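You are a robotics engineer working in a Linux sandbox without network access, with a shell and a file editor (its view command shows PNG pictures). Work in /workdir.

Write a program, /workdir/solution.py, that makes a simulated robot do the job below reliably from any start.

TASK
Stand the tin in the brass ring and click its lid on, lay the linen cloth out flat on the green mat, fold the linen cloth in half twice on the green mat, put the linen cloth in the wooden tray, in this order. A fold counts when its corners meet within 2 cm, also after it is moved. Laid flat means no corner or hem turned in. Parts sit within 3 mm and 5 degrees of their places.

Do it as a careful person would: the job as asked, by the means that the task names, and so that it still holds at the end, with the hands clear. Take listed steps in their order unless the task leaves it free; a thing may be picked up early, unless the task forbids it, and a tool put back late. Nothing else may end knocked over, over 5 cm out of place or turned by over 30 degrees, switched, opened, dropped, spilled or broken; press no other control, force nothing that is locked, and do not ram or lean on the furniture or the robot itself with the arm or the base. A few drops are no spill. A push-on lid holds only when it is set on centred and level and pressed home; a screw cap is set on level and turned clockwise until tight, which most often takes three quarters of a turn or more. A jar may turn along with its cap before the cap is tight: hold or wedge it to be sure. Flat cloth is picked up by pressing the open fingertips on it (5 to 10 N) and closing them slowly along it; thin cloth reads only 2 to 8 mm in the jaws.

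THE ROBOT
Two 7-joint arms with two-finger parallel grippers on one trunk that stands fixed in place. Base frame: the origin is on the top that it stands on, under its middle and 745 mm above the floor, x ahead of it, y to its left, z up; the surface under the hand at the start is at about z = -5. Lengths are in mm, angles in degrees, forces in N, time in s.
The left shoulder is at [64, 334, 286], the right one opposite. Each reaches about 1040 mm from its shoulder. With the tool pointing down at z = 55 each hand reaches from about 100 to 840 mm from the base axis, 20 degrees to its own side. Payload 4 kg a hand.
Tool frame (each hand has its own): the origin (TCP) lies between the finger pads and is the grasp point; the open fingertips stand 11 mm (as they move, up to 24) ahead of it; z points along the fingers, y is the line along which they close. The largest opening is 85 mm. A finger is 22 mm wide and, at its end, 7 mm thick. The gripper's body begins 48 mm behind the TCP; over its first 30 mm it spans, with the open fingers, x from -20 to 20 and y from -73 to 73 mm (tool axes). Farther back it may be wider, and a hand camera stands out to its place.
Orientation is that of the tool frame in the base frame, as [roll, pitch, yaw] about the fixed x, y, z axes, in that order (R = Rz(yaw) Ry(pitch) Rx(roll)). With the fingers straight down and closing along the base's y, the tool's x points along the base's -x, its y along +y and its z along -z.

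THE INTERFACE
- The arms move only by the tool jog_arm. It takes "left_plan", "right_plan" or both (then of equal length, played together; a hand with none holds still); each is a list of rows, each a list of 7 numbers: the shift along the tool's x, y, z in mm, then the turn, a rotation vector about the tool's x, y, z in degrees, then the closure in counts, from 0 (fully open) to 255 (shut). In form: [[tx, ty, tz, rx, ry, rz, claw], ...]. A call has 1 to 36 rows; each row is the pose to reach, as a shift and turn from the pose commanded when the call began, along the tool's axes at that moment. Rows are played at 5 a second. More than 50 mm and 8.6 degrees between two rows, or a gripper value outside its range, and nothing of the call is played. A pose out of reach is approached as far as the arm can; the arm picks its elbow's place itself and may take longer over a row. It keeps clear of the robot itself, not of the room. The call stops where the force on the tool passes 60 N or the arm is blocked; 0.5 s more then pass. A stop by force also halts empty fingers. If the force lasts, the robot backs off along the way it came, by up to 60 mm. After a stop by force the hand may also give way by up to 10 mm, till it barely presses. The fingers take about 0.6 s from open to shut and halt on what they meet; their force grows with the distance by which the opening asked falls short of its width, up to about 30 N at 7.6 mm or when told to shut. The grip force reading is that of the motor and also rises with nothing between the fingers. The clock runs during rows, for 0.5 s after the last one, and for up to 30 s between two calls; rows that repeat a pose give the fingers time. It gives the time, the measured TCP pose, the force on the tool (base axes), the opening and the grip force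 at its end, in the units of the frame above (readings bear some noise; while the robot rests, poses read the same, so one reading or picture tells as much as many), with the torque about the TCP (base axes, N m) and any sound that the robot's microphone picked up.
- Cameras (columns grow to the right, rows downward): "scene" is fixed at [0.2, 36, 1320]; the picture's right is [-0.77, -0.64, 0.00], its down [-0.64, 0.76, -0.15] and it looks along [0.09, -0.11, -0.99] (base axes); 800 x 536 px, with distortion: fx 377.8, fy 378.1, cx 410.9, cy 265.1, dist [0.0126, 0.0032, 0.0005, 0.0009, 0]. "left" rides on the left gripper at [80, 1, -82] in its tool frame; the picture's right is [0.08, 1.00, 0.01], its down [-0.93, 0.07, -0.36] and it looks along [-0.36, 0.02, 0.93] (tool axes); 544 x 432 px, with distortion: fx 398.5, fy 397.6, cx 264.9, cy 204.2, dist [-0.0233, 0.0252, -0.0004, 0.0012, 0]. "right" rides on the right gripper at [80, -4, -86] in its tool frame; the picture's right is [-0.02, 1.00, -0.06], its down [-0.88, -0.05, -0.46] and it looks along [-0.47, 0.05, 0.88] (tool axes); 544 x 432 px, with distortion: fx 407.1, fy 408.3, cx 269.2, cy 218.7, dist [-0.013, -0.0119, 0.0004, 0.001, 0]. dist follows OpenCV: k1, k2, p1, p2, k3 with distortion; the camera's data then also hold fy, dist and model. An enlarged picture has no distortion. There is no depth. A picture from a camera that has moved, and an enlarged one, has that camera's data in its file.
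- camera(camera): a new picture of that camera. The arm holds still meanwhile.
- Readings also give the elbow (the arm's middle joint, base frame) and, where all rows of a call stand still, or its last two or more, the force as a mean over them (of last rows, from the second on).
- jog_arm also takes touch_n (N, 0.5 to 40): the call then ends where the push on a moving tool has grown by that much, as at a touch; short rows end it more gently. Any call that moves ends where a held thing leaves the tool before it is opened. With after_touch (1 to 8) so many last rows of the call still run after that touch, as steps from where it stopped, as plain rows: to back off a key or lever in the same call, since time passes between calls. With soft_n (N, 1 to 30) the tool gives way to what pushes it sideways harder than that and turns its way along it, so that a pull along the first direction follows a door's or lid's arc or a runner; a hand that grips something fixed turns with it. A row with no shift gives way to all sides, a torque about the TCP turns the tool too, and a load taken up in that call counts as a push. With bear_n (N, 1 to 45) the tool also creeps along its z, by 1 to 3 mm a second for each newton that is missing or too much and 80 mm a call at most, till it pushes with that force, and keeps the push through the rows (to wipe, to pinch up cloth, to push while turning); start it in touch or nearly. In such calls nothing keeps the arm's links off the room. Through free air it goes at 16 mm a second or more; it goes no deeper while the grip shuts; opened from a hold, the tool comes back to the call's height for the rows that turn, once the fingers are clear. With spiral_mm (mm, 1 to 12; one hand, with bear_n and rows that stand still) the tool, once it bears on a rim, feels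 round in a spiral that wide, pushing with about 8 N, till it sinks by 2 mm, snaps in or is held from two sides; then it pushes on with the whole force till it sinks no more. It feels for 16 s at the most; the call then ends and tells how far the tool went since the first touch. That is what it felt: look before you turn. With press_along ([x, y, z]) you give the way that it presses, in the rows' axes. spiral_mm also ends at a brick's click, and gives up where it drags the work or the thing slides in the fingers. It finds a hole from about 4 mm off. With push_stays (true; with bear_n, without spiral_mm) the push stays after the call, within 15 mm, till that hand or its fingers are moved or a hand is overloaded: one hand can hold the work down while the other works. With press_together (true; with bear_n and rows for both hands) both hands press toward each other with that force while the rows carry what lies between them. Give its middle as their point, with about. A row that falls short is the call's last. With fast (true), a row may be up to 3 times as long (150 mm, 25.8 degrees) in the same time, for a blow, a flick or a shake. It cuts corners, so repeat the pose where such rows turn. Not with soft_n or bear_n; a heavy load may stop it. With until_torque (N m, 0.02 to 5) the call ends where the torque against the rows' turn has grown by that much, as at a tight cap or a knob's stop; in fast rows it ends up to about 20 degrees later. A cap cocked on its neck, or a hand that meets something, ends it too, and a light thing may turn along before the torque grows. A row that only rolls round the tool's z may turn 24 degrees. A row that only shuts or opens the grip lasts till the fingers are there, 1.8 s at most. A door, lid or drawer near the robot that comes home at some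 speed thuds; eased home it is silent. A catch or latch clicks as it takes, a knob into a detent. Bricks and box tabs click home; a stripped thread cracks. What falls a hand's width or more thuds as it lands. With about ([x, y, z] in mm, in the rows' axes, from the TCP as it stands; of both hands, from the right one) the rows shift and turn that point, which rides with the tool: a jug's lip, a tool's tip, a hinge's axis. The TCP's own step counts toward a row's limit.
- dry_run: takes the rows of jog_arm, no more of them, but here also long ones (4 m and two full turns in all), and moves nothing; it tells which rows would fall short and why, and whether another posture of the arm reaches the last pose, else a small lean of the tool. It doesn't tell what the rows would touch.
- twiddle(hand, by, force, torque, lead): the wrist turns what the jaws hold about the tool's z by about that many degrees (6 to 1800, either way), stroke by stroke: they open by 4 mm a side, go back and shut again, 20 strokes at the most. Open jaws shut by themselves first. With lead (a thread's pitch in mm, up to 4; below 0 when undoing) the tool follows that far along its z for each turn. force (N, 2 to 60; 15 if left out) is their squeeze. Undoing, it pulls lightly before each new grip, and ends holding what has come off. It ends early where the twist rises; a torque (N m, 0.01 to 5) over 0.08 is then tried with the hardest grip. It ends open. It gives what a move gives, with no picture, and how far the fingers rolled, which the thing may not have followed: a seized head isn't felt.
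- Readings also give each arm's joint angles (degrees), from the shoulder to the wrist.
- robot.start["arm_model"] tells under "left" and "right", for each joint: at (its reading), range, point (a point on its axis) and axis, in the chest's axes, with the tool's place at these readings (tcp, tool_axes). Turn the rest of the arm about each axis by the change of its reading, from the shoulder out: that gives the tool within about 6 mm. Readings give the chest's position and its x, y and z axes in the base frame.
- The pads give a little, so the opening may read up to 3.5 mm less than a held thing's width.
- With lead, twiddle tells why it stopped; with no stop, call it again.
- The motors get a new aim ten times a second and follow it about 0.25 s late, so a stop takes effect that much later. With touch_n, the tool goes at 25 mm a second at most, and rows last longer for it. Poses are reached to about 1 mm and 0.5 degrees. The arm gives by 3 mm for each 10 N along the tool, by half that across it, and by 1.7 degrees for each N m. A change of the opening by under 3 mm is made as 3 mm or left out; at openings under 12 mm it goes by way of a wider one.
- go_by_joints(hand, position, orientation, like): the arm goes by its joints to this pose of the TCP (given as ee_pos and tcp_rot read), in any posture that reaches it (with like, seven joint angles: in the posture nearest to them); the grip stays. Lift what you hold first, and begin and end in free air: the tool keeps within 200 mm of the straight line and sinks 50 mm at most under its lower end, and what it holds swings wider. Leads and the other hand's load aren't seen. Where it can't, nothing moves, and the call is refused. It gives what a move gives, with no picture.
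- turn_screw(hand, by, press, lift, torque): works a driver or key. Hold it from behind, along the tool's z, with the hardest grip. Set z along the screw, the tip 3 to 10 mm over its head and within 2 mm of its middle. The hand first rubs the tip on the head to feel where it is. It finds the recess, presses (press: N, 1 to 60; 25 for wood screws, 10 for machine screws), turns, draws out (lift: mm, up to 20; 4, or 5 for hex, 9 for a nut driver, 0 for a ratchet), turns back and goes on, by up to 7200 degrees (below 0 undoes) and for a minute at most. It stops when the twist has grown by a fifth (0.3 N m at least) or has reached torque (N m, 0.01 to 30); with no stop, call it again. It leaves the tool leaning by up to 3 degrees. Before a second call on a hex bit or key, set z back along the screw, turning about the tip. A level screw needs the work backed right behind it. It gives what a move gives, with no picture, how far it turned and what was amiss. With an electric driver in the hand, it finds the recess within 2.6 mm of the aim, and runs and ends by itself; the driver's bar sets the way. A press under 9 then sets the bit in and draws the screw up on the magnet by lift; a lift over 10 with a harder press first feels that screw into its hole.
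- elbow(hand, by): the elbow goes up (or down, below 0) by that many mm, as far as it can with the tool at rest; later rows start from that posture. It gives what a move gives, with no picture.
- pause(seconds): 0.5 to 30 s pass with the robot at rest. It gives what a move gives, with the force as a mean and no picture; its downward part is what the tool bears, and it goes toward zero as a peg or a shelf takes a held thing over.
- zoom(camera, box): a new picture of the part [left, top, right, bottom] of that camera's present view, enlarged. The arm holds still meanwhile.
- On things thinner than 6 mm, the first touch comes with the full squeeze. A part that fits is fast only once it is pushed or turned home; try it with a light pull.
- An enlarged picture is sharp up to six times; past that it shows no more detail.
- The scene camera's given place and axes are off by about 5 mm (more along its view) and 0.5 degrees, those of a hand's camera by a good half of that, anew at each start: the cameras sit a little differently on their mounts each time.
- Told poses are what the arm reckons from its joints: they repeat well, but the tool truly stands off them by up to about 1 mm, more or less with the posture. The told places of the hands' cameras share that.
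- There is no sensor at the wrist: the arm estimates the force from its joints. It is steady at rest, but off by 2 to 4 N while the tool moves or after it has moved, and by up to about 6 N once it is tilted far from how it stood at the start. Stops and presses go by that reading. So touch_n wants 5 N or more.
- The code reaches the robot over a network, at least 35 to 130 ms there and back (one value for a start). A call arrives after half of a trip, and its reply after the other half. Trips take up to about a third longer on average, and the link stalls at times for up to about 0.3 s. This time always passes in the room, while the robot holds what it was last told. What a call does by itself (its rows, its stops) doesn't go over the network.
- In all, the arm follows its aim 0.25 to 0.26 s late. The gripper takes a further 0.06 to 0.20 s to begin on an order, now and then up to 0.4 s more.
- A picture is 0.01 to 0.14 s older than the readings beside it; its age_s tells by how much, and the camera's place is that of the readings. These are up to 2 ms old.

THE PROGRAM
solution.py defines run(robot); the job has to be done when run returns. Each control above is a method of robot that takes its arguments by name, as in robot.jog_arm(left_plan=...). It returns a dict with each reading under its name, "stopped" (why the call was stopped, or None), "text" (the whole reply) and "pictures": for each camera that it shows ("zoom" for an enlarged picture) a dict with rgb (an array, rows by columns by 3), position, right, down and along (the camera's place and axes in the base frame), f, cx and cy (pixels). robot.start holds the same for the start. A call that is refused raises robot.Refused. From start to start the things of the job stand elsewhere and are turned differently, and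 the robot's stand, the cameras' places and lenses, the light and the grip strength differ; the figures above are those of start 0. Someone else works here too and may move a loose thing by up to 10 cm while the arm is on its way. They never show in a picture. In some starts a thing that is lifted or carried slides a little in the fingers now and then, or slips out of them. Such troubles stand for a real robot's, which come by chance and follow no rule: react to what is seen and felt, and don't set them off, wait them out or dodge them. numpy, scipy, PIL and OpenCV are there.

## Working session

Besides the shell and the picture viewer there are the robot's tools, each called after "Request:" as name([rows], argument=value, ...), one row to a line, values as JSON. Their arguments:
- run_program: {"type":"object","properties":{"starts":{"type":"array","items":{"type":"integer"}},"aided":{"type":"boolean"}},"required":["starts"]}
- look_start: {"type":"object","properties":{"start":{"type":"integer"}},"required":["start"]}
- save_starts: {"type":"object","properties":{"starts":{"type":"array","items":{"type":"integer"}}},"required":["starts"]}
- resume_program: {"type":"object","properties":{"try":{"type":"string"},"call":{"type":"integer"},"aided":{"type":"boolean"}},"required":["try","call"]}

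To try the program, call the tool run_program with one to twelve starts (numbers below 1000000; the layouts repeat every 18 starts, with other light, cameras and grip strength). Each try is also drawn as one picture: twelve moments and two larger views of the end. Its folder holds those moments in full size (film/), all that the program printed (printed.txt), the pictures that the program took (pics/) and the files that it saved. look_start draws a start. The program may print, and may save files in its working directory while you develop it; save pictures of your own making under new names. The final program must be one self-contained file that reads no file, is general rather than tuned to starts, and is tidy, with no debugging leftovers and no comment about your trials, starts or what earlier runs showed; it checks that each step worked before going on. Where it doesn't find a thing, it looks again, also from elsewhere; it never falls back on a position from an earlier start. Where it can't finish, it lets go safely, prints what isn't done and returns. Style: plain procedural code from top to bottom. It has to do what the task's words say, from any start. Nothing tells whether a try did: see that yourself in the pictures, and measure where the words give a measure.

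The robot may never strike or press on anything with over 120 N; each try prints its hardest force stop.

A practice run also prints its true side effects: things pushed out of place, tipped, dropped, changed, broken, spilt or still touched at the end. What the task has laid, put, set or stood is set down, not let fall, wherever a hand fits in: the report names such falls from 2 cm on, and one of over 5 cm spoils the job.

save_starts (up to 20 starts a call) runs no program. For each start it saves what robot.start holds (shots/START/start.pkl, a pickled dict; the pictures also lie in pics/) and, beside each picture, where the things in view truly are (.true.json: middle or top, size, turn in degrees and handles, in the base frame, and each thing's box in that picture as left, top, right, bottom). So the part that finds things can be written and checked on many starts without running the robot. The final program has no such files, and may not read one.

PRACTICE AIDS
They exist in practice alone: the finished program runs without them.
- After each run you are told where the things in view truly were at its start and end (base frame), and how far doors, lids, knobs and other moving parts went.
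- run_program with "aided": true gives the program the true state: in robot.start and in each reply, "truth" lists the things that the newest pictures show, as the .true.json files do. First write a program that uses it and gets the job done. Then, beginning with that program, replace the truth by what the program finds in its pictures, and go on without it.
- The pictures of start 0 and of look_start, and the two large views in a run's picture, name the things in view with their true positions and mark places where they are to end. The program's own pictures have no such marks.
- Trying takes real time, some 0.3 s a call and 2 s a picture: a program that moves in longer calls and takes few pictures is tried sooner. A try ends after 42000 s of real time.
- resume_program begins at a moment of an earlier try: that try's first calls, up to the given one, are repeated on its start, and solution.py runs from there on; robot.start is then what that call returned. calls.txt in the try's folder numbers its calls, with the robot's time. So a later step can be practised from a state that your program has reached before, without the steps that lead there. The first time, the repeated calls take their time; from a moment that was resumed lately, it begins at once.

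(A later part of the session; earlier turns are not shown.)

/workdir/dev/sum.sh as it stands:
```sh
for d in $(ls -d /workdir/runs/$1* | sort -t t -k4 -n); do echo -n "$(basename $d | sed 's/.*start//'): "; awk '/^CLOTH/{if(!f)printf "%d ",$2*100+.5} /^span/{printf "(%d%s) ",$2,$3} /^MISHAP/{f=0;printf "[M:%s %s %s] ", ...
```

Request:
run_program(starts=[198,199,200,201,202,203,204,205,206,207,208,209], aided=true)

```text
start 198: the program ran to its end; ended at 1402 s after 582 calls; force stops 0; side effects: none; picture: runs/087_start198/film.png
truly, at the start (base frame, mm): wooden tray middle [666.0, -291.0, 7.0], turned 144.0 degrees; wax tin middle [653.0, -318.0, 16.0], turned 144.0 degrees; tin lid middle [591.0, -261.0, 7.0], turned 144.0 degrees; linen cloth middle [444.0, -433.0, 14.0], its own corners [[457.0, -403.0, -5.0], [446.0, -303.0, 8.0], [365.0, -498.0, -5.0], [478.0, -510.0, -5.0]], 28% lying open; green mat top [102.0, -75.0, -5.0], turned 139.0 degrees; wooden tray top [635.0, -269.0, 1.0], turned 144.0 degrees; letter i block middle [655.0, -537.0, 6.0], turned 164.0 degrees; wooden reglet middle [666.0, -614.0, 6.0], turned 139.0 degrees; star block middle [728.0, -530.0, 6.0], turned 172.0 degrees; metal furniture bar middle [660.0, -663.0, 6.0], turned 141.0 degrees; spring quoin middle [606.0, -728.0, 12.0], turned 87.0 degrees
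truly, at the end (base frame, mm): wooden tray middle [667.0, -291.0, 7.0], turned 144.0 degrees; tin lid middle [741.0, -369.0, 27.0], turned 143.0 degrees; linen cloth middle [636.0, -262.0, 6.0], its own corners [[623.0, -150.0, 5.0], [618.0, -163.0, 18.0], [623.0, -151.0, 15.0], [620.0, -150.0, 11.0]], 25% lying open; green mat top [102.0, -75.0, -5.0], turned 139.0 degrees; wooden tray top [636.0, -269.0, 1.0], turned 144.0 degrees; letter i block middle [655.0, -537.0, 6.0], turned 164.0 degrees; wooden reglet middle [666.0, -614.0, 6.0], turned 139.0 degrees; star block middle [728.0, -530.0, 6.0], turned 172.0 degrees; metal furniture bar middle [660.0, -663.0, 6.0], turned 141.0 degrees; spring quoin middle [606.0, -728.0, 12.0], turned 87.0 degrees; letter b block middle [808.0, -588.0, 6.0], turned 155.0 degrees

start 199: the program ran to its end; ended at 2247 s after 891 calls; force stops 0; side effects: none; picture: runs/087_start199/film.png
truly, at the start (base frame, mm): wooden tray middle [588.0, -295.0, 5.0], turned 134.0 degrees; wax tin middle [569.0, -322.0, 15.0], turned 134.0 degrees; tin lid middle [515.0, -250.0, 5.0], turned 134.0 degrees; linen cloth middle [435.0, -511.0, 15.0], its own corners [[452.0, -484.0, -7.0], [450.0, -386.0, -3.0], [346.0, -565.0, -7.0], [467.0, -602.0, 3.0]], 27% lying open; wooden tray top [559.0, -266.0, -1.0], turned 134.0 degrees; letter i block middle [555.0, -537.0, 4.0], turned 110.0 degrees; metal furniture bar middle [499.0, -657.0, 3.0], turned 127.0 degrees; spring quoin middle [433.0, -676.0, 10.0], turned 157.0 degrees; wooden reglet middle [589.0, -638.0, 3.0], turned 151.0 degrees; star block middle [652.0, -540.0, 3.0], turned 112.0 degrees; letter b block middle [704.0, -621.0, 4.0],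 turned 157.0 degrees
truly, at the end (base frame, mm): wooden tray middle [588.0, -296.0, 5.0], turned 134.0 degrees; wax tin middle [652.0, -394.0, 15.0], turned 133.0 degrees; tin lid middle [652.0, -394.0, 27.0], turned 134.0 degrees; linen cloth middle [559.0, -258.0, 4.0], its own corners [[575.0, -149.0, 0.0], [570.0, -149.0, -1.0], [571.0, -153.0, 8.0], [567.0, -148.0, 11.0]], 26% lying open; wooden tray top [560.0, -266.0, -1.0], turned 134.0 degrees; letter i block middle [555.0, -537.0, 4.0], turned 110.0 degrees; metal furniture bar middle [499.0, -657.0, 3.0], turned 127.0 degrees; star block middle [652.0, -540.0, 3.0], turned 112.0 degrees; wooden reglet middle [589.0, -638.0, 3.0], turned 151.0 degrees; spring quoin middle [433.0, -676.0, 10.0], turned 157.0 degrees; letter b block middle [704.0, -621.0, 4.0], turned 157.0 degrees; type chase middle [703.0, -791.0, 5.0], turned 146.0 degrees

start 200: the program ran to its end; ended at 1143 s after 463 calls; force stops 0; side effects: none; picture: runs/087_start200/film.png
truly, at the start (base frame, mm): wooden tray middle [629.0, -328.0, 6.0], turned 125.0 degrees; wax tin middle [607.0, -351.0, 16.0], turned 125.0 degrees; tin lid middle [564.0, -272.0, 6.0], turned 125.0 degrees; linen cloth middle [490.0, -532.0, 14.0], its own corners [[518.0, -520.0, -6.0], [517.0, -413.0, 9.0], [377.0, -574.0, -6.0], [512.0, -599.0, -6.0]], 25% lying open; green mat top [139.0, -99.0, -7.0], turned 132.0 degrees; wooden tray top [605.0, -294.0, 0.0], turned 125.0 degrees; metal furniture bar middle [547.0, -702.0, 4.0], turned 148.0 degrees; letter i block middle [626.0, -632.0, 4.0], turned 113.0 degrees; spring quoin middle [534.0, -799.0, 11.0], turned 86.0 degrees
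truly, at the end (base frame, mm): wooden tray middle [640.0, -329.0, 6.0], turned 123.0 degrees; wax tin middle [683.0, -438.0, 16.0], turned 139.0 degrees; tin lid middle [683.0, -438.0, 28.0], turned 126.0 degrees; linen cloth middle [620.0, -283.0, 2.0], its own corners [[647.0, -183.0, 4.0], [646.0, -180.0, 3.0], [658.0, -182.0, 2.0], [655.0, -176.0, 2.0]], 26% lying open; green mat top [139.0, -99.0, -7.0], turned 132.0 degrees; wooden tray top [618.0, -295.0, 0.0], turned 123.0 degrees; letter i block middle [626.0, -632.0, 4.0], turned 113.0 degrees; metal furniture bar middle [547.0, -702.0, 4.0], turned 148.0 degrees; star block middle [716.0, -613.0, 5.0], turned 105.0 degrees; wooden reglet middle [659.0, -722.0, 3.0], turned 111.0 degrees; spring quoin middle [534.0, -799.0, 11.0], turned 86.0 degrees; letter b block middle [749.0, -675.0, 5.0], turned 112.0 degrees

start 201: the program ran to its end; ended at 774 s after 314 calls; force stops 0; side effects: none; picture: runs/087_start201/film.png
truly, at the start (base frame, mm): wooden tray middle [683.0, -161.0, 8.0], turned 149.0 degrees; wax tin middle [672.0, -189.0, 17.0], turned 149.0 degrees; tin lid middle [604.0, -136.0, 8.0], turned 149.0 degrees; linen cloth middle [493.0, -361.0, 17.0], its own corners [[508.0, -340.0, -4.0], [500.0, -236.0, 10.0], [395.0, -400.0, -4.0], [558.0, -458.0, -4.0]], 27% lying open; green mat top [123.0, -26.0, -4.0], turned 145.0 degrees; wooden tray top [650.0, -141.0, 2.0], turned 149.0 degrees; letter i block middle [726.0, -385.0, 7.0], turned 137.0 degrees; wooden reglet middle [724.0, -490.0, 5.0], turned 164.0 degrees; star block middle [781.0, -446.0, 7.0], turned 145.0 degrees; metal furniture bar middle [745.0, -566.0, 6.0], turned 147.0 degrees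; spring quoin middle [674.0, -645.0, 13.0], turned 141.0 degrees
truly, at the end (base frame, mm): wooden tray middle [683.0, -160.0, 8.0], turned 149.0 degrees; wax tin middle [765.0, -234.0, 17.0], turned 149.0 degrees; tin lid middle [765.0, -234.0, 29.0], turned 150.0 degrees; linen cloth middle [642.0, -130.0, 4.0], its own corners [[634.0, -23.0, 6.0], [630.0, -24.0, 6.0], [628.0, -23.0, 2.0], [627.0, -18.0, 6.0]], 25% lying open; green mat top [123.0, -26.0, -4.0], turned 145.0 degrees; wooden tray top [650.0, -140.0, 2.0], turned 149.0 degrees; letter i block middle [726.0, -385.0, 7.0], turned 137.0 degrees; wooden reglet middle [724.0, -490.0, 5.0], turned 164.0 degrees; star block middle [781.0, -446.0, 7.0], turned 145.0 degrees; metal furniture bar middle [745.0, -566.0, 6.0], turned 147.0 degrees; spring quoin middle [674.0, -645.0, 13.0], turned 141.0 degrees; letter b block middle [867.0, -473.0, 7.0], turned 119.0 degrees

start 202: the program ran to its end; ended at 91 s after 40 calls; force stops 0; side effects: none; picture: runs/087_start202/film.png
truly, at the start (base frame, mm): wooden tray middle [644.0, -445.0, 6.0], turned 128.0 degrees; wax tin middle [623.0, -469.0, 16.0], turned 128.0 degrees; tin lid middle [576.0, -392.0, 6.0], turned 128.0 degrees; linen cloth middle [450.0, -635.0, 16.0], its own corners [[475.0, -615.0, -6.0], [486.0, -520.0, 1.0], [343.0, -680.0, -6.0], [489.0, -713.0, -6.0]], 25% lying open; green mat top [128.0, -130.0, -6.0], turned 129.0 degrees; wooden tray top [619.0, -413.0, 0.0], turned 128.0 degrees; letter i block middle [558.0, -634.0, 5.0], turned 102.0 degrees; star block middle [663.0, -690.0, 4.0], turned 137.0 degrees; metal furniture bar middle [517.0, -777.0, 4.0], turned 118.0 degrees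; wooden reglet middle [627.0, -799.0, 4.0], turned 130.0 degrees
truly, at the end (base frame, mm): wooden tray middle [644.0, -445.0, 6.0], turned 128.0 degrees; wax tin middle [623.0, -469.0, 16.0], turned 128.0 degrees; tin lid middle [576.0, -392.0, 6.0], turned 128.0 degrees; linen cloth middle [450.0, -635.0, 16.0], its own corners [[475.0, -615.0, -6.0], [486.0, -520.0, 1.0], [343.0, -680.0, -6.0], [489.0, -713.0, -6.0]], 25% lying open; green mat top [128.0, -130.0, -6.0], turned 129.0 degrees; wooden tray top [619.0, -413.0, 0.0], turned 128.0 degrees; star block middle [663.0, -690.0, 4.0], turned 137.0 degrees; letter i block middle [558.0, -634.0, 5.0], turned 102.0 degrees; wooden reglet middle [627.0, -799.0, 4.0], turned 130.0 degrees; metal furniture bar middle [517.0, -777.0, 4.0], turned 118.0 degrees; letter b block middle [720.0, -819.0, 5.0], turned 104.0 degrees
Stopped: the tray was not found. Not done: finding the mat, the tray and the ring; standing the tin in the ring; clicking the lid on; laying the cloth flat, folding it twice and putting it in the tray.

start 203: the program ran to its end; ended at 3171 s after 1241 calls; force stops 0; side effects: none; picture: runs/087_start203/film.png
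truly, at the start (base frame, mm): wooden tray middle [606.0, -463.0, 4.0], turned 131.0 degrees; wax tin middle [588.0, -484.0, 12.0], turned 131.0 degrees; tin lid middle [543.0, -418.0, 4.0], turned 131.0 degrees; linen cloth middle [386.0, -656.0, 11.0], its own corners [[420.0, -635.0, -7.0], [411.0, -532.0, 19.0], [271.0, -677.0, -7.0], [414.0, -756.0, -7.0]], 27% lying open; green mat top [107.0, -165.0, -7.0], turned 130.0 degrees; wooden tray top [583.0, -436.0, -1.0], turned 131.0 degrees; letter i block middle [561.0, -643.0, 5.0], turned 159.0 degrees; wooden reglet middle [545.0, -733.0, 3.0], turned 156.0 degrees
truly, at the end (base frame, mm): wooden tray middle [606.0, -463.0, 4.0], turned 131.0 degrees; tin lid middle [657.0, -551.0, 23.0], turned 131.0 degrees; linen cloth middle [314.0, -175.0, -5.0], its own corners [[296.0, -407.0, -7.0], [96.0, -167.0, 10.0], [326.0, 59.0, -3.0], [545.0, -189.0, -7.0]], 96% lying open; green mat top [107.0, -165.0, -7.0], turned 130.0 degrees; wooden tray top [583.0, -436.0, -1.0], turned 131.0 degrees

start 204: the program ran to its end; ended at 2766 s after 1094 calls; force stops 0; side effects: none; picture: runs/087_start204/film.png
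truly, at the start (base frame, mm): wooden tray middle [743.0, -280.0, 4.0], turned 138.0 degrees; wax tin middle [726.0, -307.0, 13.0], turned 138.0 degrees; tin lid middle [669.0, -240.0, 4.0], turned 138.0 degrees; linen cloth middle [573.0, -529.0, 10.0], its own corners [[606.0, -514.0, -8.0], [633.0, -403.0, 8.0], [483.0, -568.0, -8.0], [584.0, -673.0, -8.0]], 30% lying open; green mat top [176.0, -103.0, -8.0], turned 142.0 degrees; wooden tray top [714.0, -254.0, -2.0], turned 138.0 degrees
truly, at the end (base frame, mm): wooden tray middle [746.0, -281.0, 4.0], turned 138.0 degrees; wax tin middle [813.0, -370.0, 13.0], turned 139.0 degrees; tin lid middle [813.0, -370.0, 26.0], turned 137.0 degrees; linen cloth middle [306.0, -65.0, -5.0], its own corners [[198.0, -78.0, -7.0], [193.0, -84.0, -5.0], [198.0, -86.0, 2.0], [199.0, -77.0, -8.0]], 26% lying open; green mat top [176.0, -103.0, -8.0], turned 142.0 degrees; wooden tray top [716.0, -254.0, -2.0], turned 138.0 degrees

start 205: the program ran to its end; ended at 719 s after 293 calls; force stops 0; side effects: none; picture: runs/087_start205/film.png
truly, at the start (base frame, mm): wooden tray middle [578.0, -338.0, 10.0], turned 135.0 degrees; wax tin middle [560.0, -363.0, 19.0], turned 135.0 degrees; tin lid middle [508.0, -296.0, 10.0], turned 135.0 degrees; linen cloth middle [355.0, -462.0, 21.0], its own corners [[385.0, -455.0, -1.0], [392.0, -357.0, -1.0], [260.0, -506.0, -1.0], [355.0, -572.0, -1.0]], 27% lying open; green mat top [57.0, -70.0, -2.0], turned 132.0 degrees; wooden tray top [551.0, -311.0, 4.0], turned 135.0 degrees; metal furniture bar middle [500.0, -695.0, 8.0], turned 121.0 degrees; spring quoin middle [438.0, -757.0, 16.0], turned 88.0 degrees; wooden reglet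 middle [560.0, -661.0, 8.0], turned 144.0 degrees; letter i block middle [577.0, -566.0, 9.0], turned 169.0 degrees; star block middle [604.0, -628.0, 9.0], turned 132.0 degrees; letter b block middle [674.0, -620.0, 10.0], turned 157.0 degrees
truly, at the end (base frame, mm): wooden tray middle [579.0, -336.0, 10.0], turned 134.0 degrees; wax tin middle [640.0, -426.0, 19.0], turned 134.0 degrees; tin lid middle [640.0, -426.0, 31.0], turned 134.0 degrees; linen cloth middle [569.0, -294.0, 7.0], its own corners [[570.0, -187.0, 8.0], [573.0, -182.0, 5.0], [573.0, -183.0, 6.0], [572.0, -182.0, 7.0]], 26% lying open; green mat top [57.0, -70.0, -2.0], turned 132.0 degrees; wooden tray top [552.0, -308.0, 4.0], turned 134.0 degrees; letter i block middle [577.0, -566.0, 9.0], turned 169.0 degrees; star block middle [604.0, -628.0, 9.0], turned 132.0 degrees; wooden reglet middle [560.0, -661.0, 8.0], turned 144.0 degrees; metal furniture bar middle [500.0, -695.0, 8.0], turned 121.0 degrees; letter b block middle [674.0, -620.0, 10.0], turned 157.0 degrees; spring quoin middle [438.0, -757.0, 16.0], turned 88.0 degrees

start 206: the program ran to its end; ended at 1184 s after 474 calls; force stops 0; side effects: none; picture: runs/087_start206/film.png
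truly, at the start (base frame, mm): wooden tray middle [542.0, -462.0, 7.0], turned 127.0 degrees; wax tin middle [521.0, -484.0, 16.0], turned 127.0 degrees; tin lid middle [478.0, -411.0, 7.0], turned 127.0 degrees; linen cloth middle [301.0, -586.0, 16.0], its own corners [[329.0, -569.0, -4.0], [347.0, -467.0, 3.0], [199.0, -608.0, -4.0], [257.0, -715.0, -4.0]], 31% lying open; green mat top [81.0, -131.0, -5.0], turned 123.0 degrees; wooden tray top [518.0, -432.0, 2.0], turned 127.0 degrees; letter i block middle [512.0, -685.0, 6.0], turned 83.0 degrees; star block middle [597.0, -746.0, 8.0], turned 101.0 degrees
truly, at the end (base frame, mm): wooden tray middle [542.0, -462.0, 7.0], turned 127.0 degrees; wax tin middle [591.0, -560.0, 16.0], turned -163.0 degrees; tin lid middle [591.0, -560.0, 28.0], turned 128.0 degrees; linen cloth middle [523.0, -427.0, 3.0], its own corners [[541.0, -313.0, 2.0], [541.0, -312.0, 4.0], [532.0, -323.0, 7.0], [540.0, -343.0, 2.0]], 25% lying open; green mat top [81.0, -131.0, -5.0], turned 123.0 degrees; wooden tray top [519.0, -432.0, 2.0], turned 127.0 degrees; letter i block middle [512.0, -685.0, 6.0], turned 83.0 degrees; star block middle [597.0, -746.0, 8.0], turned 101.0 degrees; wooden reglet middle [528.0, -824.0, 6.0], turned 87.0 degrees; metal furniture bar middle [440.0, -854.0, 5.0], turned 121.0 degrees; letter b block middle [624.0, -809.0, 7.0], turned 102.0 degrees; spring quoin middle [371.0, -851.0, 12.0], turned 109.0 degrees

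start 207: the program ran to its end; ended at 1476 s after 623 calls; force stops 0; side effects: none; picture: runs/087_start207/film.png
truly, at the start (base frame, mm): wooden tray middle [582.0, -451.0, 11.0], turned 124.0 degrees; wax tin middle [560.0, -472.0, 20.0], turned 124.0 degrees; tin lid middle [521.0, -396.0, 11.0], turned 124.0 degrees; linen cloth middle [359.0, -578.0, 18.0], its own corners [[376.0, -556.0, -1.0], [399.0, -478.0, -1.0], [245.0, -593.0, -1.0], [384.0, -677.0, -1.0]], 26% lying open; green mat top [123.0, -92.0, -1.0], turned 121.0 degrees; wooden tray top [561.0, -419.0, 5.0], turned 124.0 degrees; letter i block middle [476.0, -680.0, 10.0], turned 83.0 degrees; star block middle [549.0, -692.0, 10.0], turned 92.0 degrees; metal furniture bar middle [422.0, -813.0, 10.0], turned 107.0 degrees
truly, at the end (base frame, mm): wooden tray middle [589.0, -448.0, 11.0], turned 122.0 degrees; wax tin middle [628.0, -550.0, 20.0], turned 142.0 degrees; tin lid middle [628.0, -550.0, 32.0], turned 123.0 degrees; linen cloth middle [570.0, -406.0, 10.0], its own corners [[605.0, -296.0, 6.0], [594.0, -304.0, 5.0], [602.0, -312.0, 14.0], [603.0, -296.0, 15.0]], 26% lying open; green mat top [123.0, -92.0, -1.0], turned 121.0 degrees; wooden tray top [569.0, -415.0, 5.0], turned 122.0 degrees; letter i block middle [476.0, -680.0, 10.0], turned 83.0 degrees; star block middle [549.0, -692.0, 10.0], turned 92.0 degrees; wooden reglet middle [507.0, -782.0, 10.0], turned 116.0 degrees; metal furniture bar middle [422.0, -813.0, 10.0], turned 107.0 degrees; letter b block middle [625.0, -787.0, 10.0], turned 94.0 degrees

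start 208: the program ran to its end; ended at 1462 s after 567 calls; force stops 0; side effects: none; picture: runs/087_start208/film.png
truly, at the start (base frame, mm): wooden tray middle [495.0, -425.0, 12.0], turned 128.0 degrees; wax tin middle [474.0, -448.0, 21.0], turned 128.0 degrees; tin lid middle [428.0, -372.0, 12.0], turned 128.0 degrees; linen cloth middle [251.0, -601.0, 22.0], its own corners [[280.0, -612.0, 0.0], [328.0, -511.0, 14.0], [150.0, -623.0, 0.0], [274.0, -681.0, 0.0]], 23% lying open; green mat top [24.0, -88.0, -1.0], turned 123.0 degrees; wooden tray top [471.0, -394.0, 6.0], turned 128.0 degrees; letter i block middle [406.0, -662.0, 11.0], turned 155.0 degrees; wooden reglet middle [387.0, -722.0, 9.0], turned 147.0 degrees; star block middle [501.0, -706.0, 11.0], turned 101.0 degrees; spring quoin middle [308.0, -781.0, 17.0], turned 109.0 degrees; metal furniture bar middle [405.0, -821.0, 9.0], turned 116.0 degrees; letter b block middle [507.0, -820.0, 12.0], turned 145.0 degrees
truly, at the end (base frame, mm): wooden tray middle [501.0, -428.0, 12.0], turned 127.0 degrees; tin lid middle [551.0, -531.0, 33.0], turned 128.0 degrees; linen cloth middle [476.0, -387.0, 10.0], its own corners [[502.0, -290.0, 14.0], [501.0, -276.0, 6.0], [502.0, -278.0, 8.0], [499.0, -279.0, 12.0]], 26% lying open; green mat top [24.0, -88.0, -1.0], turned 123.0 degrees; wooden tray top [477.0, -396.0, 6.0], turned 127.0 degrees; letter i block middle [406.0, -662.0, 11.0], turned 155.0 degrees; star block middle [501.0, -706.0, 11.0], turned 101.0 degrees; wooden reglet middle [387.0, -722.0, 9.0], turned 147.0 degrees; letter b block middle [507.0, -820.0, 12.0], turned 145.0 degrees; metal furniture bar middle [405.0, -821.0, 9.0], turned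 116.0 degrees; spring quoin middle [308.0, -781.0, 17.0], turned 109.0 degrees

start 209: the program ran to its end; ended at 933 s after 371 calls; force stops 0; side effects: none; picture: runs/087_start209/film.png
truly, at the start (base frame, mm): wooden tray middle [605.0, -405.0, 3.0], turned 131.0 degrees; wax tin middle [586.0, -428.0, 12.0], turned 131.0 degrees; tin lid middle [538.0, -358.0, 3.0], turned 131.0 degrees; linen cloth middle [375.0, -548.0, 8.0], its own corners [[408.0, -547.0, -9.0], [447.0, -437.0, 0.0], [305.0, -570.0, -3.0], [378.0, -665.0, -9.0]], 31% lying open; green mat top [97.0, -93.0, -9.0], turned 128.0 degrees; wooden tray top [580.0, -376.0, -3.0], turned 131.0 degrees; letter i block middle [541.0, -580.0, 2.0], turned 148.0 degrees; wooden reglet middle [525.0, -688.0, 0.0], turned 121.0 degrees
truly, at the end (base frame, mm): wooden tray middle [606.0, -403.0, 3.0], turned 131.0 degrees; wax tin middle [661.0, -498.0, 12.0], turned 130.0 degrees; tin lid middle [661.0, -498.0, 23.0], turned 130.0 degrees; linen cloth middle [592.0, -361.0, 0.0], its own corners [[607.0, -262.0, 13.0], [603.0, -248.0, 1.0], [600.0, -246.0, 0.0], [603.0, -251.0, -1.0]], 26% lying open; green mat top [97.0, -93.0, -9.0], turned 128.0 degrees; wooden tray top [581.0, -374.0, -3.0], turned 131.0 degrees; letter i block middle [541.0, -580.0, 2.0], turned 148.0 degrees; wooden reglet middle [525.0, -688.0, 0.0], turned 121.0 degrees; star block middle [639.0, -689.0, 3.0], turned 164.0 degrees; metal furniture bar middle [530.0, -787.0, 1.0], turned 120.0 degrees
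```

```bash
cd /workdir/dev && sh sum.sh 087; cat ../runs/087_start202/log.txt | head -80
```

```text
198: tin lid  28 F 43 (260g) 83 (306I) 71 (302O) 76 PB 92 s92 s93 s93 s92 s93 s93 q95 q97 q96 FOLD1 {[1 2] w9 b9 G19} [M:folded cloth's meet] 49 PI 49 (306I) 57 (302I) 58 (288g) 91 s93 s93 s94 s94 s{unreachable} q96 FOLD1 {[1 -2] w3 b2 G24} FOLD2 REF {[-1 4 7 4] w4 b5 G25} {stripes [20.2 47.6 77.5] [0 4 2]} {stands 10.58 G25} OOR {[7 0] w3 b4 G28} TRAY {[1 4 -3 0] w3 b4 G19} {stripes [18.5 47.5 77.1] [0 4 1]} {stands 6.89 G19} t=1401 rt=2127
199: tin lid  27 F 31 (283g) 52 (302O) 72 PB 78 (303O) 72 PB 94 s94 s{unreachable} s96 s95 q97 FOLD1 {[-4 2] w3 b2 G19} FOLD2 {[1 -1 4 5] w6 b4 G27} [M:folded cloth's meet] 25 [M:cloth slipped hand] 34 (263g) 56 (305I) 55 (298O) 83 PB 94 s95 s95 s94 s{unreachable} s{unreachable} (310I) 95 s95 s95 s95 s96 s95 s95 (306g) 86 s{unreachable} s{unreachable} s89 s93 q83 (288g) 88 s90 (308O) 79 PB 96 s{unreachable} s96 q96 s{unreachable} (309I) 94 s{unreachable} s{unreachable} q92 (303O) 85 PB 100 q99 FOLD1 {[-0 2] w3 b5 G7} FOLD2 {[4 1 0 1] w3 b6 G17} {stripes [21.5 51 81.3] [9 8 0]} {stands 7.9 G17} {[3 5] w3 b5 G19} TRAY {[-3 2 -1 2] w2 b4 G14} {stripes [18.6 47.1 76.7] [7 6 7]} {stands 4.87 G14} t=2246 rt=3482
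200: tin lid spiral lid  25 F 36 (276g) 37 (214g) 55 (166g) 57 [M:fingers got cloth] 56 (246g) 50 (275g) 65 (307O) 77 PB 96 s97 s98 s98 s97 s98 q98 FOLD1 {[-3 -0] w3 b2 G8} FOLD2 REF {[2 2 -0 -1] w2 b4 G17} {stripes [34.9 62.5 91.1] [1 1 3]} {stands -1.3 G17} {[2 -0] w2 b4 G17} TRAY {[3 -1 -4 -3] w6 b6 G12} {stripes [32.4 61.1 90.4] [2 3 4]} {stands 0.12 G12} t=1142 rt=1816
201: tin lid  27 F 32 (364g) 34 (232g) 72 (290O) 78 PB 97 s98 s99 s98 FOLD1 {[-2 1] w3 b2 G12} FOLD2 REF {[-7 2 0 3] w3 b4 G10} {stripes [22.5 48.6 76.6] [2 5 3]} {stands 1.94 G10} {[2 -5] w2 b4 G10} TRAY {[-2 -2 -5 -7] w3 b3 G9} {stripes [20.6 48.9 78] [3 2 1]} {stands 0.73 G9} t=773 rt=1316
202: <<GiveUp: the tray was not found>> t=90 rt=73
203: tin lid  27 F 35 (326g) 41 (230g) 33 (215g) 33 (197g) 24 (254g) 25 SH 26 [M:fingers got cloth] 28 (249g) 27 (260g) 27 (274g) 23 SH 37 (298g) 82 (282I) 89 s88 s90 s{unreachable} s91 s91 s{unreachable} s91 s{unreachable} q92 q93 q94 (305I) 96 s95 PB 96 s97 s{unreachable} (308O) 81 PB 97 FOLD1 {[-1 -8] w11 b2 G10} [M:folded cloth's meet] 48 PI 46 SLIP [M:move with stopped] 35 (274g) 63 (309O) 78 PB 93 s93 s93 s94 s{unreachable} s92 s{unreachable} (304I) 93 s95 s{unreachable} s{unreachable} s96 s96 s96 s{unreachable} (307O) 81 PB 96 s{unreachable} s95 s{unreachable} s96 s{unreachable} FOLD1 {[-6 1] w8 b7 G19} [M:folded cloth's meet] 46 PI 42 (247g) 48 (311O) 84 PB 95 s95 s{unreachable} s{unreachable} s94 s94 s95 s{unreachable} q97 q97 FOLD1 {[-5 2] w8 b5 G28} [M:folded cloth's meet] 48 PI 37 (266g) 39 (302g) 50 (344g) 50 (302I) 52 (274g) 77 (302O) 77 PB << RuntimeError('dev time limit')>> <<RuntimeError: dev time limit>> t=3170 rt=5402
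204: tin spiral lid  30 F 31 F 28 [M:cloth slipped hand] 31 [M:cloth slipped hand] 32 (229g) 36 (390g) 44 (260g) 30 (232g) 28 (225g) 26 (295g) 22 SH 27 (242g) 30 SLIP [M:cloth was hand] 20 (212g) 21 (393g) 44 (256g) 80 (302O) 78 PB 98 s99 FOLD1 {[2 -4] w3 b1 G9} FOLD2 {[-3 2 1 1] w2 b3 G9} {stripes [25 54.6 83.4] [2 1 11]} {stands 3.63 G9} {[1 -0] w1 b2 G10} TRAY {[-1 -2 -10 1] w3 b2 G14} [M:folded cloth's meet] 25 F 32 (288g) 39 (292g) 27 (282g) 40 (209g) 78 (270g) 70 (260g) 69 (287O) 73 PB 90 s{unreachable} s89 s89 s90 s90 s90 q88 (307I) 100 FOLD1 {[-3 2] w4 b5 G6} FOLD2 {[-2 -4 -0 3] w2 b3 G16} {stripes [22.6 58.4 84.4] [34 4 15]} [M:top layer short] 27 (153g) 75 (306g) 71 (309O) 78 PB 99 PB 98 s{unreachable} s98 s99 q100 FOLD1 {[2 -2] w2 b3 G10} FOLD2 << RuntimeError('dev time limit')>> <<RuntimeError: dev time limit>> t=2766 rt=5401
205: tin lid  27 F 33 [M:cloth slipped hand] 35 (272g) 62 (305O) 81 PB 99 s98 FOLD1 {[1 -0] w2 b3 G13} FOLD2 {[-1 -0 1 3] w2 b3 G7} {stripes [24 53.5 83] [0 0 0]} {stands 4.13 G7} {[2 -1] w2 b2 G13} TRAY {[-2 1 -1 -4] w2 b2 G7} {stripes [23.5 52.7 82.3] [3 1 1]} {stands 0.34 G7} t=719 rt=1179
206: tin SLIP tin lid  31 F 32 (209g) 60 (239g) 64 (217g) 67 (250g) 80 (263g) 65 (299O) 76 PB 98 s98 s98 s{unreachable} s98 q99 (314I) 100 s98 s97 q100 FOLD1 {[4 0] w3 b4 G31} FOLD2 {[1 -1 -4 3] w5 b5 G32} {stripes [16.2 47.5 76.7] [11 0 0]} {stands 2.62 G32} REF OOR {[-1 -2] w2 b4 G31} TRAY {[-4 -2 -4 -5] w5 b4 G31} {stripes [15.5 42.7 75.2] [10 0 9]} {stands -1.31 G31} t=1183 rt=1903
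207: tin SLIP tin spiral lid spiral  26 F 46 (357g) 46 (242g) 35 (237g) 37 SLIP [M:move with stopped] 42 SH 37 (244g) 58 (298O) 78 PB 92 s93 s94 s92 s94 s94 PB 95 s94 s95 (295I) 96 s96 s94 s95 s95 s96 q97 FOLD1 {[1 2] w5 b5 G17} FOLD2 {[-0 2 5 6] w5 b6 G20} {stripes [25.4 52.1 83.7] [9 0 5]} {stands 6.67 G20} REF OOR {[6 -0] w3 b6 G22} TRAY {[2 2 -2 -3] w4 b3 G18} {stripes [24.1 52.7 82.6] [0 0 0]} {stands 5.43 G18} t=1475 rt=2236
208: tin lid spiral  23 F 38 (311g) 36 F 32 (275g) 53 (279O) 63 (274g) 69 (307I) 73 (315O) 76 PB 94 s{unreachable} s{unreachable} q95 s{unreachable} s{unreachable} q95 s95 (306I) 95 s95 s{unreachable} s{unreachable} s{unreachable} s{unreachable} q96 q95 (302I) 95 s{unreachable} s95 s{unreachable} s{unreachable} s{unreachable} q98 (306O) 82 PB 98 q99 FOLD1 {[-3 2] w2 b2 G10} FOLD2 {[4 -5 -5 6] w3 b5 G19} {stripes [26.2 56.5 86.2] [0 3 0]} {stands 41 G19} {[-2 3] w3 b4 G19} TRAY {[-4 1 -2 -4] w2 b4 G16} {stripes [31.3 60.3 89.9] [0 0 0]} {stands 2.78 G16} t=1462 rt=2404
209: tin lid  31 F 47 (346g) 50 (280g) 89 s{unreachable} s91 s91 s84 (308I) 96 s96 s96 s94 s96 s{unreachable} s96 FOLD1 {[-3 1] w4 b2 G20} FOLD2 {[5 0 4 4] w2 b4 G25} {stripes [23.5 53.7 84.3] [8 7 6]} {stands 3.88 G25} REF OOR {[4 4] w1 b4 G24} TRAY {[-1 -0 4 4] w2 b3 G22} {stripes [22.4 52 82.1] [9 7 5]} {stands 0.65 G22} t=932 rt=1477
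mat 128.5 343.53 -643.28 -6.4
  snap 1  call 10 t 25.4
    round ring 0.55
  snap 2  call 12 t 28.2
    round ring 0.54
    round lid 0.35
  snap 3  call 14 t 31.8
    round ring 0.58
    round lid 0.42
  snap 4  call 16 t 39.2
    round ring 0.57
    round lid 0.02
  snap 5  call 18 t 44.6
    round ring 0.61
    round lid 0.37
  snap 6  call 20 t 46.4
    round ring 0.59
    round lid 0.43
calibration 9 [0.96, -1.31, -0.59, 0.09, -0.25, 0.1] [698.0, -547.2, 10.9, 574.9, -391.2, 11.8] [0.0, 0.1, -0.1, 0.0, -0.2, 0.0, 0.5, -0.2, -0.2, 0.1, -0.1, -0.0, 0.5, -0.1, -0.3, 0.0, -0.1, -0.0]
  snap 7  call 22 t 57.9
    round ring 0.56
    tray [664.0, -429.0] 128.5 [316.0, 294.0] 0.58 44
  snap 8  call 24 t 60.4
    round ring 0.54
  snap 9  call 26 t 63.6
    round ring 0.58
    tray [677.0, -419.0] 38.5 [326.0, 317.0] 0.57 100
  snap 10  call 28 t 66.9
    round ring 0.56
  snap 11  call 30 t 74.2
    round ring 0.59
    tray [666.0, -427.0] 128.5 [316.0, 299.0] 0.58 44
  snap 12  call 32 t 81.6
    round ring 0.57
  snap 13  call 34 t 84.2
    round ring 0.57
    tray [653.0, -438.0] 128.5 [316.0, 265.0] 0.56 44
  snap 14  call 36 t 86.8
    round ring 0.56
  snap 15  call 38 t 88.8
    round ring 0.55
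    tray [672.0, -423.0] 128.0 [317.0, 312.0] 0.53 45
  snap 16  call 40 t 90.9
    round ring 0.56
GiveUp: the tray was not found
END l t 90.9 rt 73 call 40 [449.8, 400.0, 230.0, 99.9, 0.0, -0.2, 0.0] F [-0.4, -0.9, 0.7] w 85.2 0.0 J [-11, 16, -1, 102, 0, 62, 90]
END r t 90.9 rt 73 call 40 [655.9, -585.4, 308.2, 218.6, 13.9, 7.9, 0.0] F [-0.4, 0.2, -0.6] w 85.2 0.0 J [-30, 43, 0, 45, -14, 84, 69]
```

```bash
cd /workdir && cat src/c_tin.py
```

```text
# ---------------------------------------------------------------- getting to know the table

def survey_mat():
    """Find the mat with the scene camera and feel for its height."""
    park('left')
    for aside in (0, 25, -25):
        picture = S['robot'].camera(camera='scene')['pictures']['scene']
        found = find_mat(picture, .6) or find_mat(picture, .8) or find_mat(picture, .4)
        if found:
            break
        jump('right', np.array([*FOOT['right'] + way(aside) * 460, 300, 180 + aside, 0, 0, 0]))
    else:
        raise GiveUp('the green mat was not found')
    angle, points = found
    S['v'] = way(wrap(angle + 90, 180))
    S['u'] = way(heading(S['v']) + 90)
    S['back'], S['front'] = np.percentile(points @ S['v'], [.3, 99.7])
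    S['end'], S['far end'] = np.percentile(points @ S['u'], [.3, 99.7])
    bare = spot(S['end'] + 300, -200)
    q = tip_pose(bare, 0, middle_yaw('right', bare), 0)
    jump('right', changed(q, height=150))
    move('right', changed(q, rise=40), changed(q, rise=22), step=25)
    if not touch_down('right', q, beyond=25):
        raise GiveUp('the mat was not felt')
    S['z0'] = pose('right')[2] - tip_ahead(0)
    log('mat', heading(S['u']), S['front'], S['end'], S['z0'])


def search(name, guesses):
    """Look for a round thing at the places given, and then all over the table's reachable part."""
    elsewhere = [spot(S['end'] + along, out) for along in (-50, 250, -250) for out in (-130, -380)]
    for xy in list(guesses) + elsewhere:
        found = find_round(name, look_at(xy, 420))
        if found is not None:
            return found[0]
    raise GiveUp('the %s was not found' % name)


def locate(name, guess):
    """The middle and the radius of a round thing, measured from close above it."""
    for _ in range(4):
        found = find_round(name, look_at(guess, 230))
        if found is not None and length(found[0] - guess) < 15:
            log('  at', name, *found); log_truth('wax tin', 'tin lid')
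            return found
        guess = search(name, [guess]) if found is None else found[0]
    raise GiveUp('the %s could not be made out' % name)


def calibrate_camera():
    """Find how the right hand's camera sits on its bracket from views of the ring and the lid from several sides."""
    for _ in range(3):
        ring = search('ring', [])
        sights = []
        for height, turn, aside in ((520, 0, 80), (230, 0, 60), (230, -90, 0), (230, -180, 60), (420, -180, 80)):
            shot = look_at(ring + S['u'] * aside, height, turn)
            sights += [(shot, k, found[0]) for k, name in enumerate(('ring', 'lid'))
                       if (found := find_round(name, shot)) is not None]
        z = S['z0'] + ROUND['ring'][0]
        start = [np.median([xy for _, k, xy in sights if k == n] or [ring], axis=0) for n in (0, 1)]
        sights = [(shot, k, xy) for shot, k, xy in sights if length(xy - start[k]) < 25]

        def misfit(x):
            places = x[6:].reshape(2, 3)
            off = [(project(with_mount_error(shot, x[:6]), places[k]) - project(shot, lifted(xy, z)))
                   * (shot['position'][2] - z) / shot['f'] / .5 for shot, k, xy in sights]
            return np.concatenate([*off, x[:3] / 3, x[3:6] / .3, (places[:, 2] - z) / 2])

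        fit = least_squares(misfit, np.r_[np.zeros(6), lifted(start, z).ravel()], loss='soft_l1')
        fit = least_squares(misfit, fit.x, loss='cauchy', f_scale=2)
        log('calibration', len(sights), fit.x[:6].round(2).tolist(), fit.x[6:], fit.fun[:-8] / 2)
        if len(sights) >= 5 and np.percentile(np.abs(fit.fun), 90) < 4:
            S['mount error'] = fit.x[:6]
            break
    S['ring'] = ring


def survey_tray(mark):
    """Measure the tray and its large bay, going by the round thing that marks the ring's place."""
    for height, turn in ((420, 0), (460, -30), (380, -90), (420, 30), (500, 0)):
        shot = look_at(S['ring'] + S['u'] * 105, height, turn)
        ring = find_round(mark, shot)
        tray = None if ring is None else find_tray(shot, ring[0])
        if tray is not None:
            middle, angle, size = tray
            small_bay = 2 * (size[0] / 2 - way(angle) @ (middle - ring[0])) - TRAY_WALL
            S['ring'], S['tray'] = ring[0], tray
            S['bay'] = middle + way(angle) * small_bay / 2, angle, size - [small_bay, 0] - 2 * TRAY_WALL
            log('bay', *S['bay'], truth('wooden tray', 'top'))
            return
        S['ring'] = search(mark, [S['ring']])
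    raise GiveUp('the tray was not found')


def survey_edges():
    """Measure the mat's front edge and its end with the hand camera."""
    tray_end = (corners_of(*S['tray']) @ S['u']).max()
    edge, end = spot(tray_end + 200, 0), spot(S['end'], -450)
    edge, S['v'] = find_mat_edge(look_at(edge - S['v'] * 120, 480), edge, S['v'])
    S['u'] = way(heading(S['v']) + 90)
    end = find_mat_edge(look_at(end + S['v'] * 90, 480), end, -S['u'])[0]
    S['front'], S['end'] = edge @ S['v'], end @ S['u']
    log('mat', heading(S['u']), S['front'], S['end'], S['z0'])


def feel_table_edge():
    """Feel with the left hand how far the table reaches beyond the mat."""
    q = hold_pose('left', spot(S['work'], 62), -12, heading(S['u']) + 90)
    jump('left', changed(q, height=135))
    move('left', q)
    felt = move('left', changed(q, q[:2] - S['v'] * 70), step=2, touch_n=5)
    edge = tip_place(pose('left')) @ S['v'] - 11
    move('left', q, changed(q, height=135))
    if not felt:
        raise GiveUp('the table\'s edge was not felt')
    log('NOTE edge %.0f' % (edge - S['front']))
    if edge < S['front'] + 5:
        S['front'] = edge - 11
    S['table edge'] = edge - S['front']


# ---------------------------------------------------------------- the tin and its lid

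def tray_walls():
    """Points along the tray's walls and its divider."""
    points = []
    for box in (corners_of(*S['tray']), corners_of(*S['bay'])):
        points += [np.linspace(a, b, 60) for a, b in zip(box, np.roll(box, 1, 0))]
    return np.concatenate(points)


def plan_transfer(xy, radius, obstacles):
    """Poses to take a round thing and to hold it level over the ring, with room for the fingers at both."""
    gap = 2 * radius + 16
    options = []
    for tilt in range(-24, 25, 2):
        for end_yaw in S['tray'][1] + 180 * np.arange(-2, 3):
            ends = [tip_pose(S['ring'], height, end_yaw, 2 * radius, way(end_yaw) * tilt) for height in (15, 130)]
            if not all(in_reach('right', q) and posture('right', q)[3] > 28 for q in ends):
                continue
            for turn in range(-90, 91, 10):
                yaw = end_yaw + turn
                if not all(in_reach('right', tip_pose(xy, height, yaw, gap, way(yaw) * tilt)) for height in (0, 130)):
                    continue
                off = np.abs((obstacles - xy) @ way(np.array([yaw, yaw + 90])).T) - [11, gap / 2 + 12]
                room = off.max(1).min()
                options.append((abs(tilt) + abs(turn) / 10 + 3 * max(6 - room, 0) + abs(end_yaw - 180) / 60,
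                                yaw, end_yaw, tilt))
    if not options:
        raise GiveUp('the ring is out of reach')
    return (gap, *min(options)[1:])


def press(force, **options):
    q = pose('right')
    play({'right': [q] * 8}, bear_n=force, press_along=(tool_axes(q).T @ [0, 0, -1]).tolist(), **options)


def pick_round(name, xy, radius, plan, grip_height, floor):
    """Grip a round thing so high above its foot; where `floor` is None, feel for what it stands on."""
    gap, yaw, _, tilt = plan
    down = tip_pose(xy, floor or 0, yaw, gap, way(yaw) * tilt)
    jump('right', changed(down, rise=115, opening=85))
    move('right', changed(down, rise=55, opening=85))
    still = find_round(name, snap())
    if still is None or length(still[0] - xy) > 12:
        log('moved', still)
        return False
    move('right', changed(down, rise=42), step=5)
    if floor is None:
        touch_down('right', down)
        floor = pose('right')[2] - down[2]
        if floor > TRAY_RIM + 2:
            return False
        height = max(min(floor, TRAY_FLOOR + 3) + grip_height, floor + 1.5)
    elif move('right', changed(down, rise=13), step=5, touch_n=12):
        return False
    else:
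        height = floor + grip_height
    grip = tip_pose(xy, height, yaw, 2 * radius, way(yaw) * tilt)
    play({'right': [changed(grip, opening=w) for w in (gap, gap, 2 * radius + 6, 2 * radius, 2 * radius - 12)]})
    log_hand('gripped %.1f' % floor, 'right')
    return abs(opening('right') - 2 * radius) < 7


def seat_round(radius, plan, grip_height, seat):
    """Carry the held thing to the ring and set it down there. True if it went down to its seat."""
    _, _, yaw, tilt = plan
    home = changed(tip_pose(S['ring'], seat + grip_height, yaw, 2 * radius, way(yaw) * tilt), opening=2 * radius - 12)
    over = changed(home, rise=max(TRAY_RIM + 8 - seat, 16))
    up, width = changed('right', rise=over[2] - pose('right')[2]), opening('right')
    if move('right', up, step=10) or move('right', over, changed(home, rise=16), step=5, touch_n=15):
        return False
    touch_down('right', home)
    log_hand('touched %.1f' % (pose('right')[2] - home[2]), 'right')
    if 4 < pose('right')[2] - home[2] < 16 and opening('right') > width - 3:
        press(8, spiral_mm=7)
        log_hand('seated %.1f' % (pose('right')[2] - home[2]), 'right')
        S['ring'] = S['ring'] + (pose('right') - home)[:2]
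    return pose('right')[2] - home[2] < 4 and opening('right') > width - 3


def take_to_ring(name, xy, radius, obstacles, grip_height, seat):
    """Take a round thing to its seat in the ring. One that is there already is lifted and seated anew."""
    inside = length(xy - S['ring']) < 20
    obstacles = np.vstack([obstacles, *S['snags'], *([] if inside else circle(S['ring'], radius + 4, 0)[:, :2])])
    plan = plan_transfer(xy, radius, obstacles[np.linalg.norm(obstacles - xy, axis=1) > radius])
    log('take', name, *plan)
    picked = pick_round(name, xy, radius, plan, grip_height, seat if inside else None)
    if not picked:
        S['snags'].append(xy + way(plan[1] + 90) * (radius + 12))
    seated = picked and seat_round(radius, plan, grip_height, seat)
    if S['claw']['right'] > claw(plan[0]) + 1:
        play({'right': [changed('right', opening=w) for w in (2 * radius + 4, plan[0], plan[0])]})
    return seated


def stand_tin_in_ring():
    xy, radius = locate('tin', search('tin', [S['tray'][0]]))
    for attempt in range(8):
        if length(xy - S['ring']) > 60:
            if attempt:
                survey_tray('ring')
            S['ring'] = locate('ring', S['ring'])[0]
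        lid = search('lid', [S['tray'][0]])
        obstacles = np.vstack([tray_walls(), lid + way(np.arange(0, 360, 10)) * (radius + 2)])
        seated = take_to_ring('tin', xy, radius, obstacles, 15, TRAY_FLOOR)
        xy = locate('tin', S['ring'] if seated else xy)[0]
        if seated and length(xy - S['ring']) < 7:
            return
    raise GiveUp('the tin would not go into the ring')


def locate_lid(guess):
    """The lid as (name, middle, radius); the name tells whether it lies on the tin."""
    xy = search('lid', [guess])
    name = 'lid on the tin' if length(xy - S['ring']) < 20 else 'lid'
    return (name, *locate(name, xy))


def press_lid_home(xy, radius, seat):
    """Press on the lid's middle with the shut fingertips, harder and harder. True once it clicks."""
    _, _, yaw, tilt = plan_transfer(xy, radius, tray_walls())
    top = tip_pose(xy, seat + 11, yaw, 0, way(yaw) * tilt)
    jump('right', changed(top, rise=80))
    move('right', changed(top, rise=18))
    touch_down('right', top)
    for force in (15, 30, 45):
        press(force)
        log_hand('pressed %.1f' % (pose('right')[2] - top[2]), 'right')
        if 'snap' in S['heard']:
            return True
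    return False


def click_lid_on():
    S['heard'] = ''
    name, xy, radius = locate_lid(S['tray'][0])
    seat = TRAY_FLOOR + .79 * radius
    for attempt in range(8):
        if attempt and length(xy - S['ring']) > 60 and length(locate('tin', S['ring'])[0] - S['ring']) > 7:
            survey_tray('tin')
        seated = take_to_ring(name, xy, radius, tray_walls(), 1.5, seat)
        name, xy, _ = locate_lid(S['ring'])
        if seated and name == 'lid on the tin' and press_lid_home(xy, radius, seat):
            return
    raise GiveUp('the lid would not click on')
```

```bash
cd /workdir/dev && cat raw2.py && python3 raw2.py '087_start202:7,9,11,13,15' 3 544
```

```text
import os; os.environ['QUIET']='1'
from lib import *
# usage: raw2.py '053_start114:33,34 ...' cols W ; raw snaps with true corners
ims=[]; W=int(sys.argv[3])
for part in sys.argv[1].split():
    r,idx=part.split(':')
    for i in idx.split(','):
        d=load(f'/workdir/runs/{r}/snap{int(i):02d}.pkl'); pic=d['pic']; im=pic['rgb'][...,::-1].copy(); T=truth('linen cloth')
        for k,p in enumerate(T['own_corners'] if T else []):
            cv2.circle(im,tuple(np.int32(project(pic,p))),3,[(0,0,255),(0,140,255),(255,0,255),(255,0,0)][k],1)
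        im=cv2.resize(im,(W,int(W*im.shape[0]/im.shape[1])),interpolation=cv2.INTER_AREA); cv2.putText(im,d['label'],(2,12),0,.42,(0,0,255),1); ims.append(im)
montage(ims,int(sys.argv[2]),'/workdir/out/m1.png')
```

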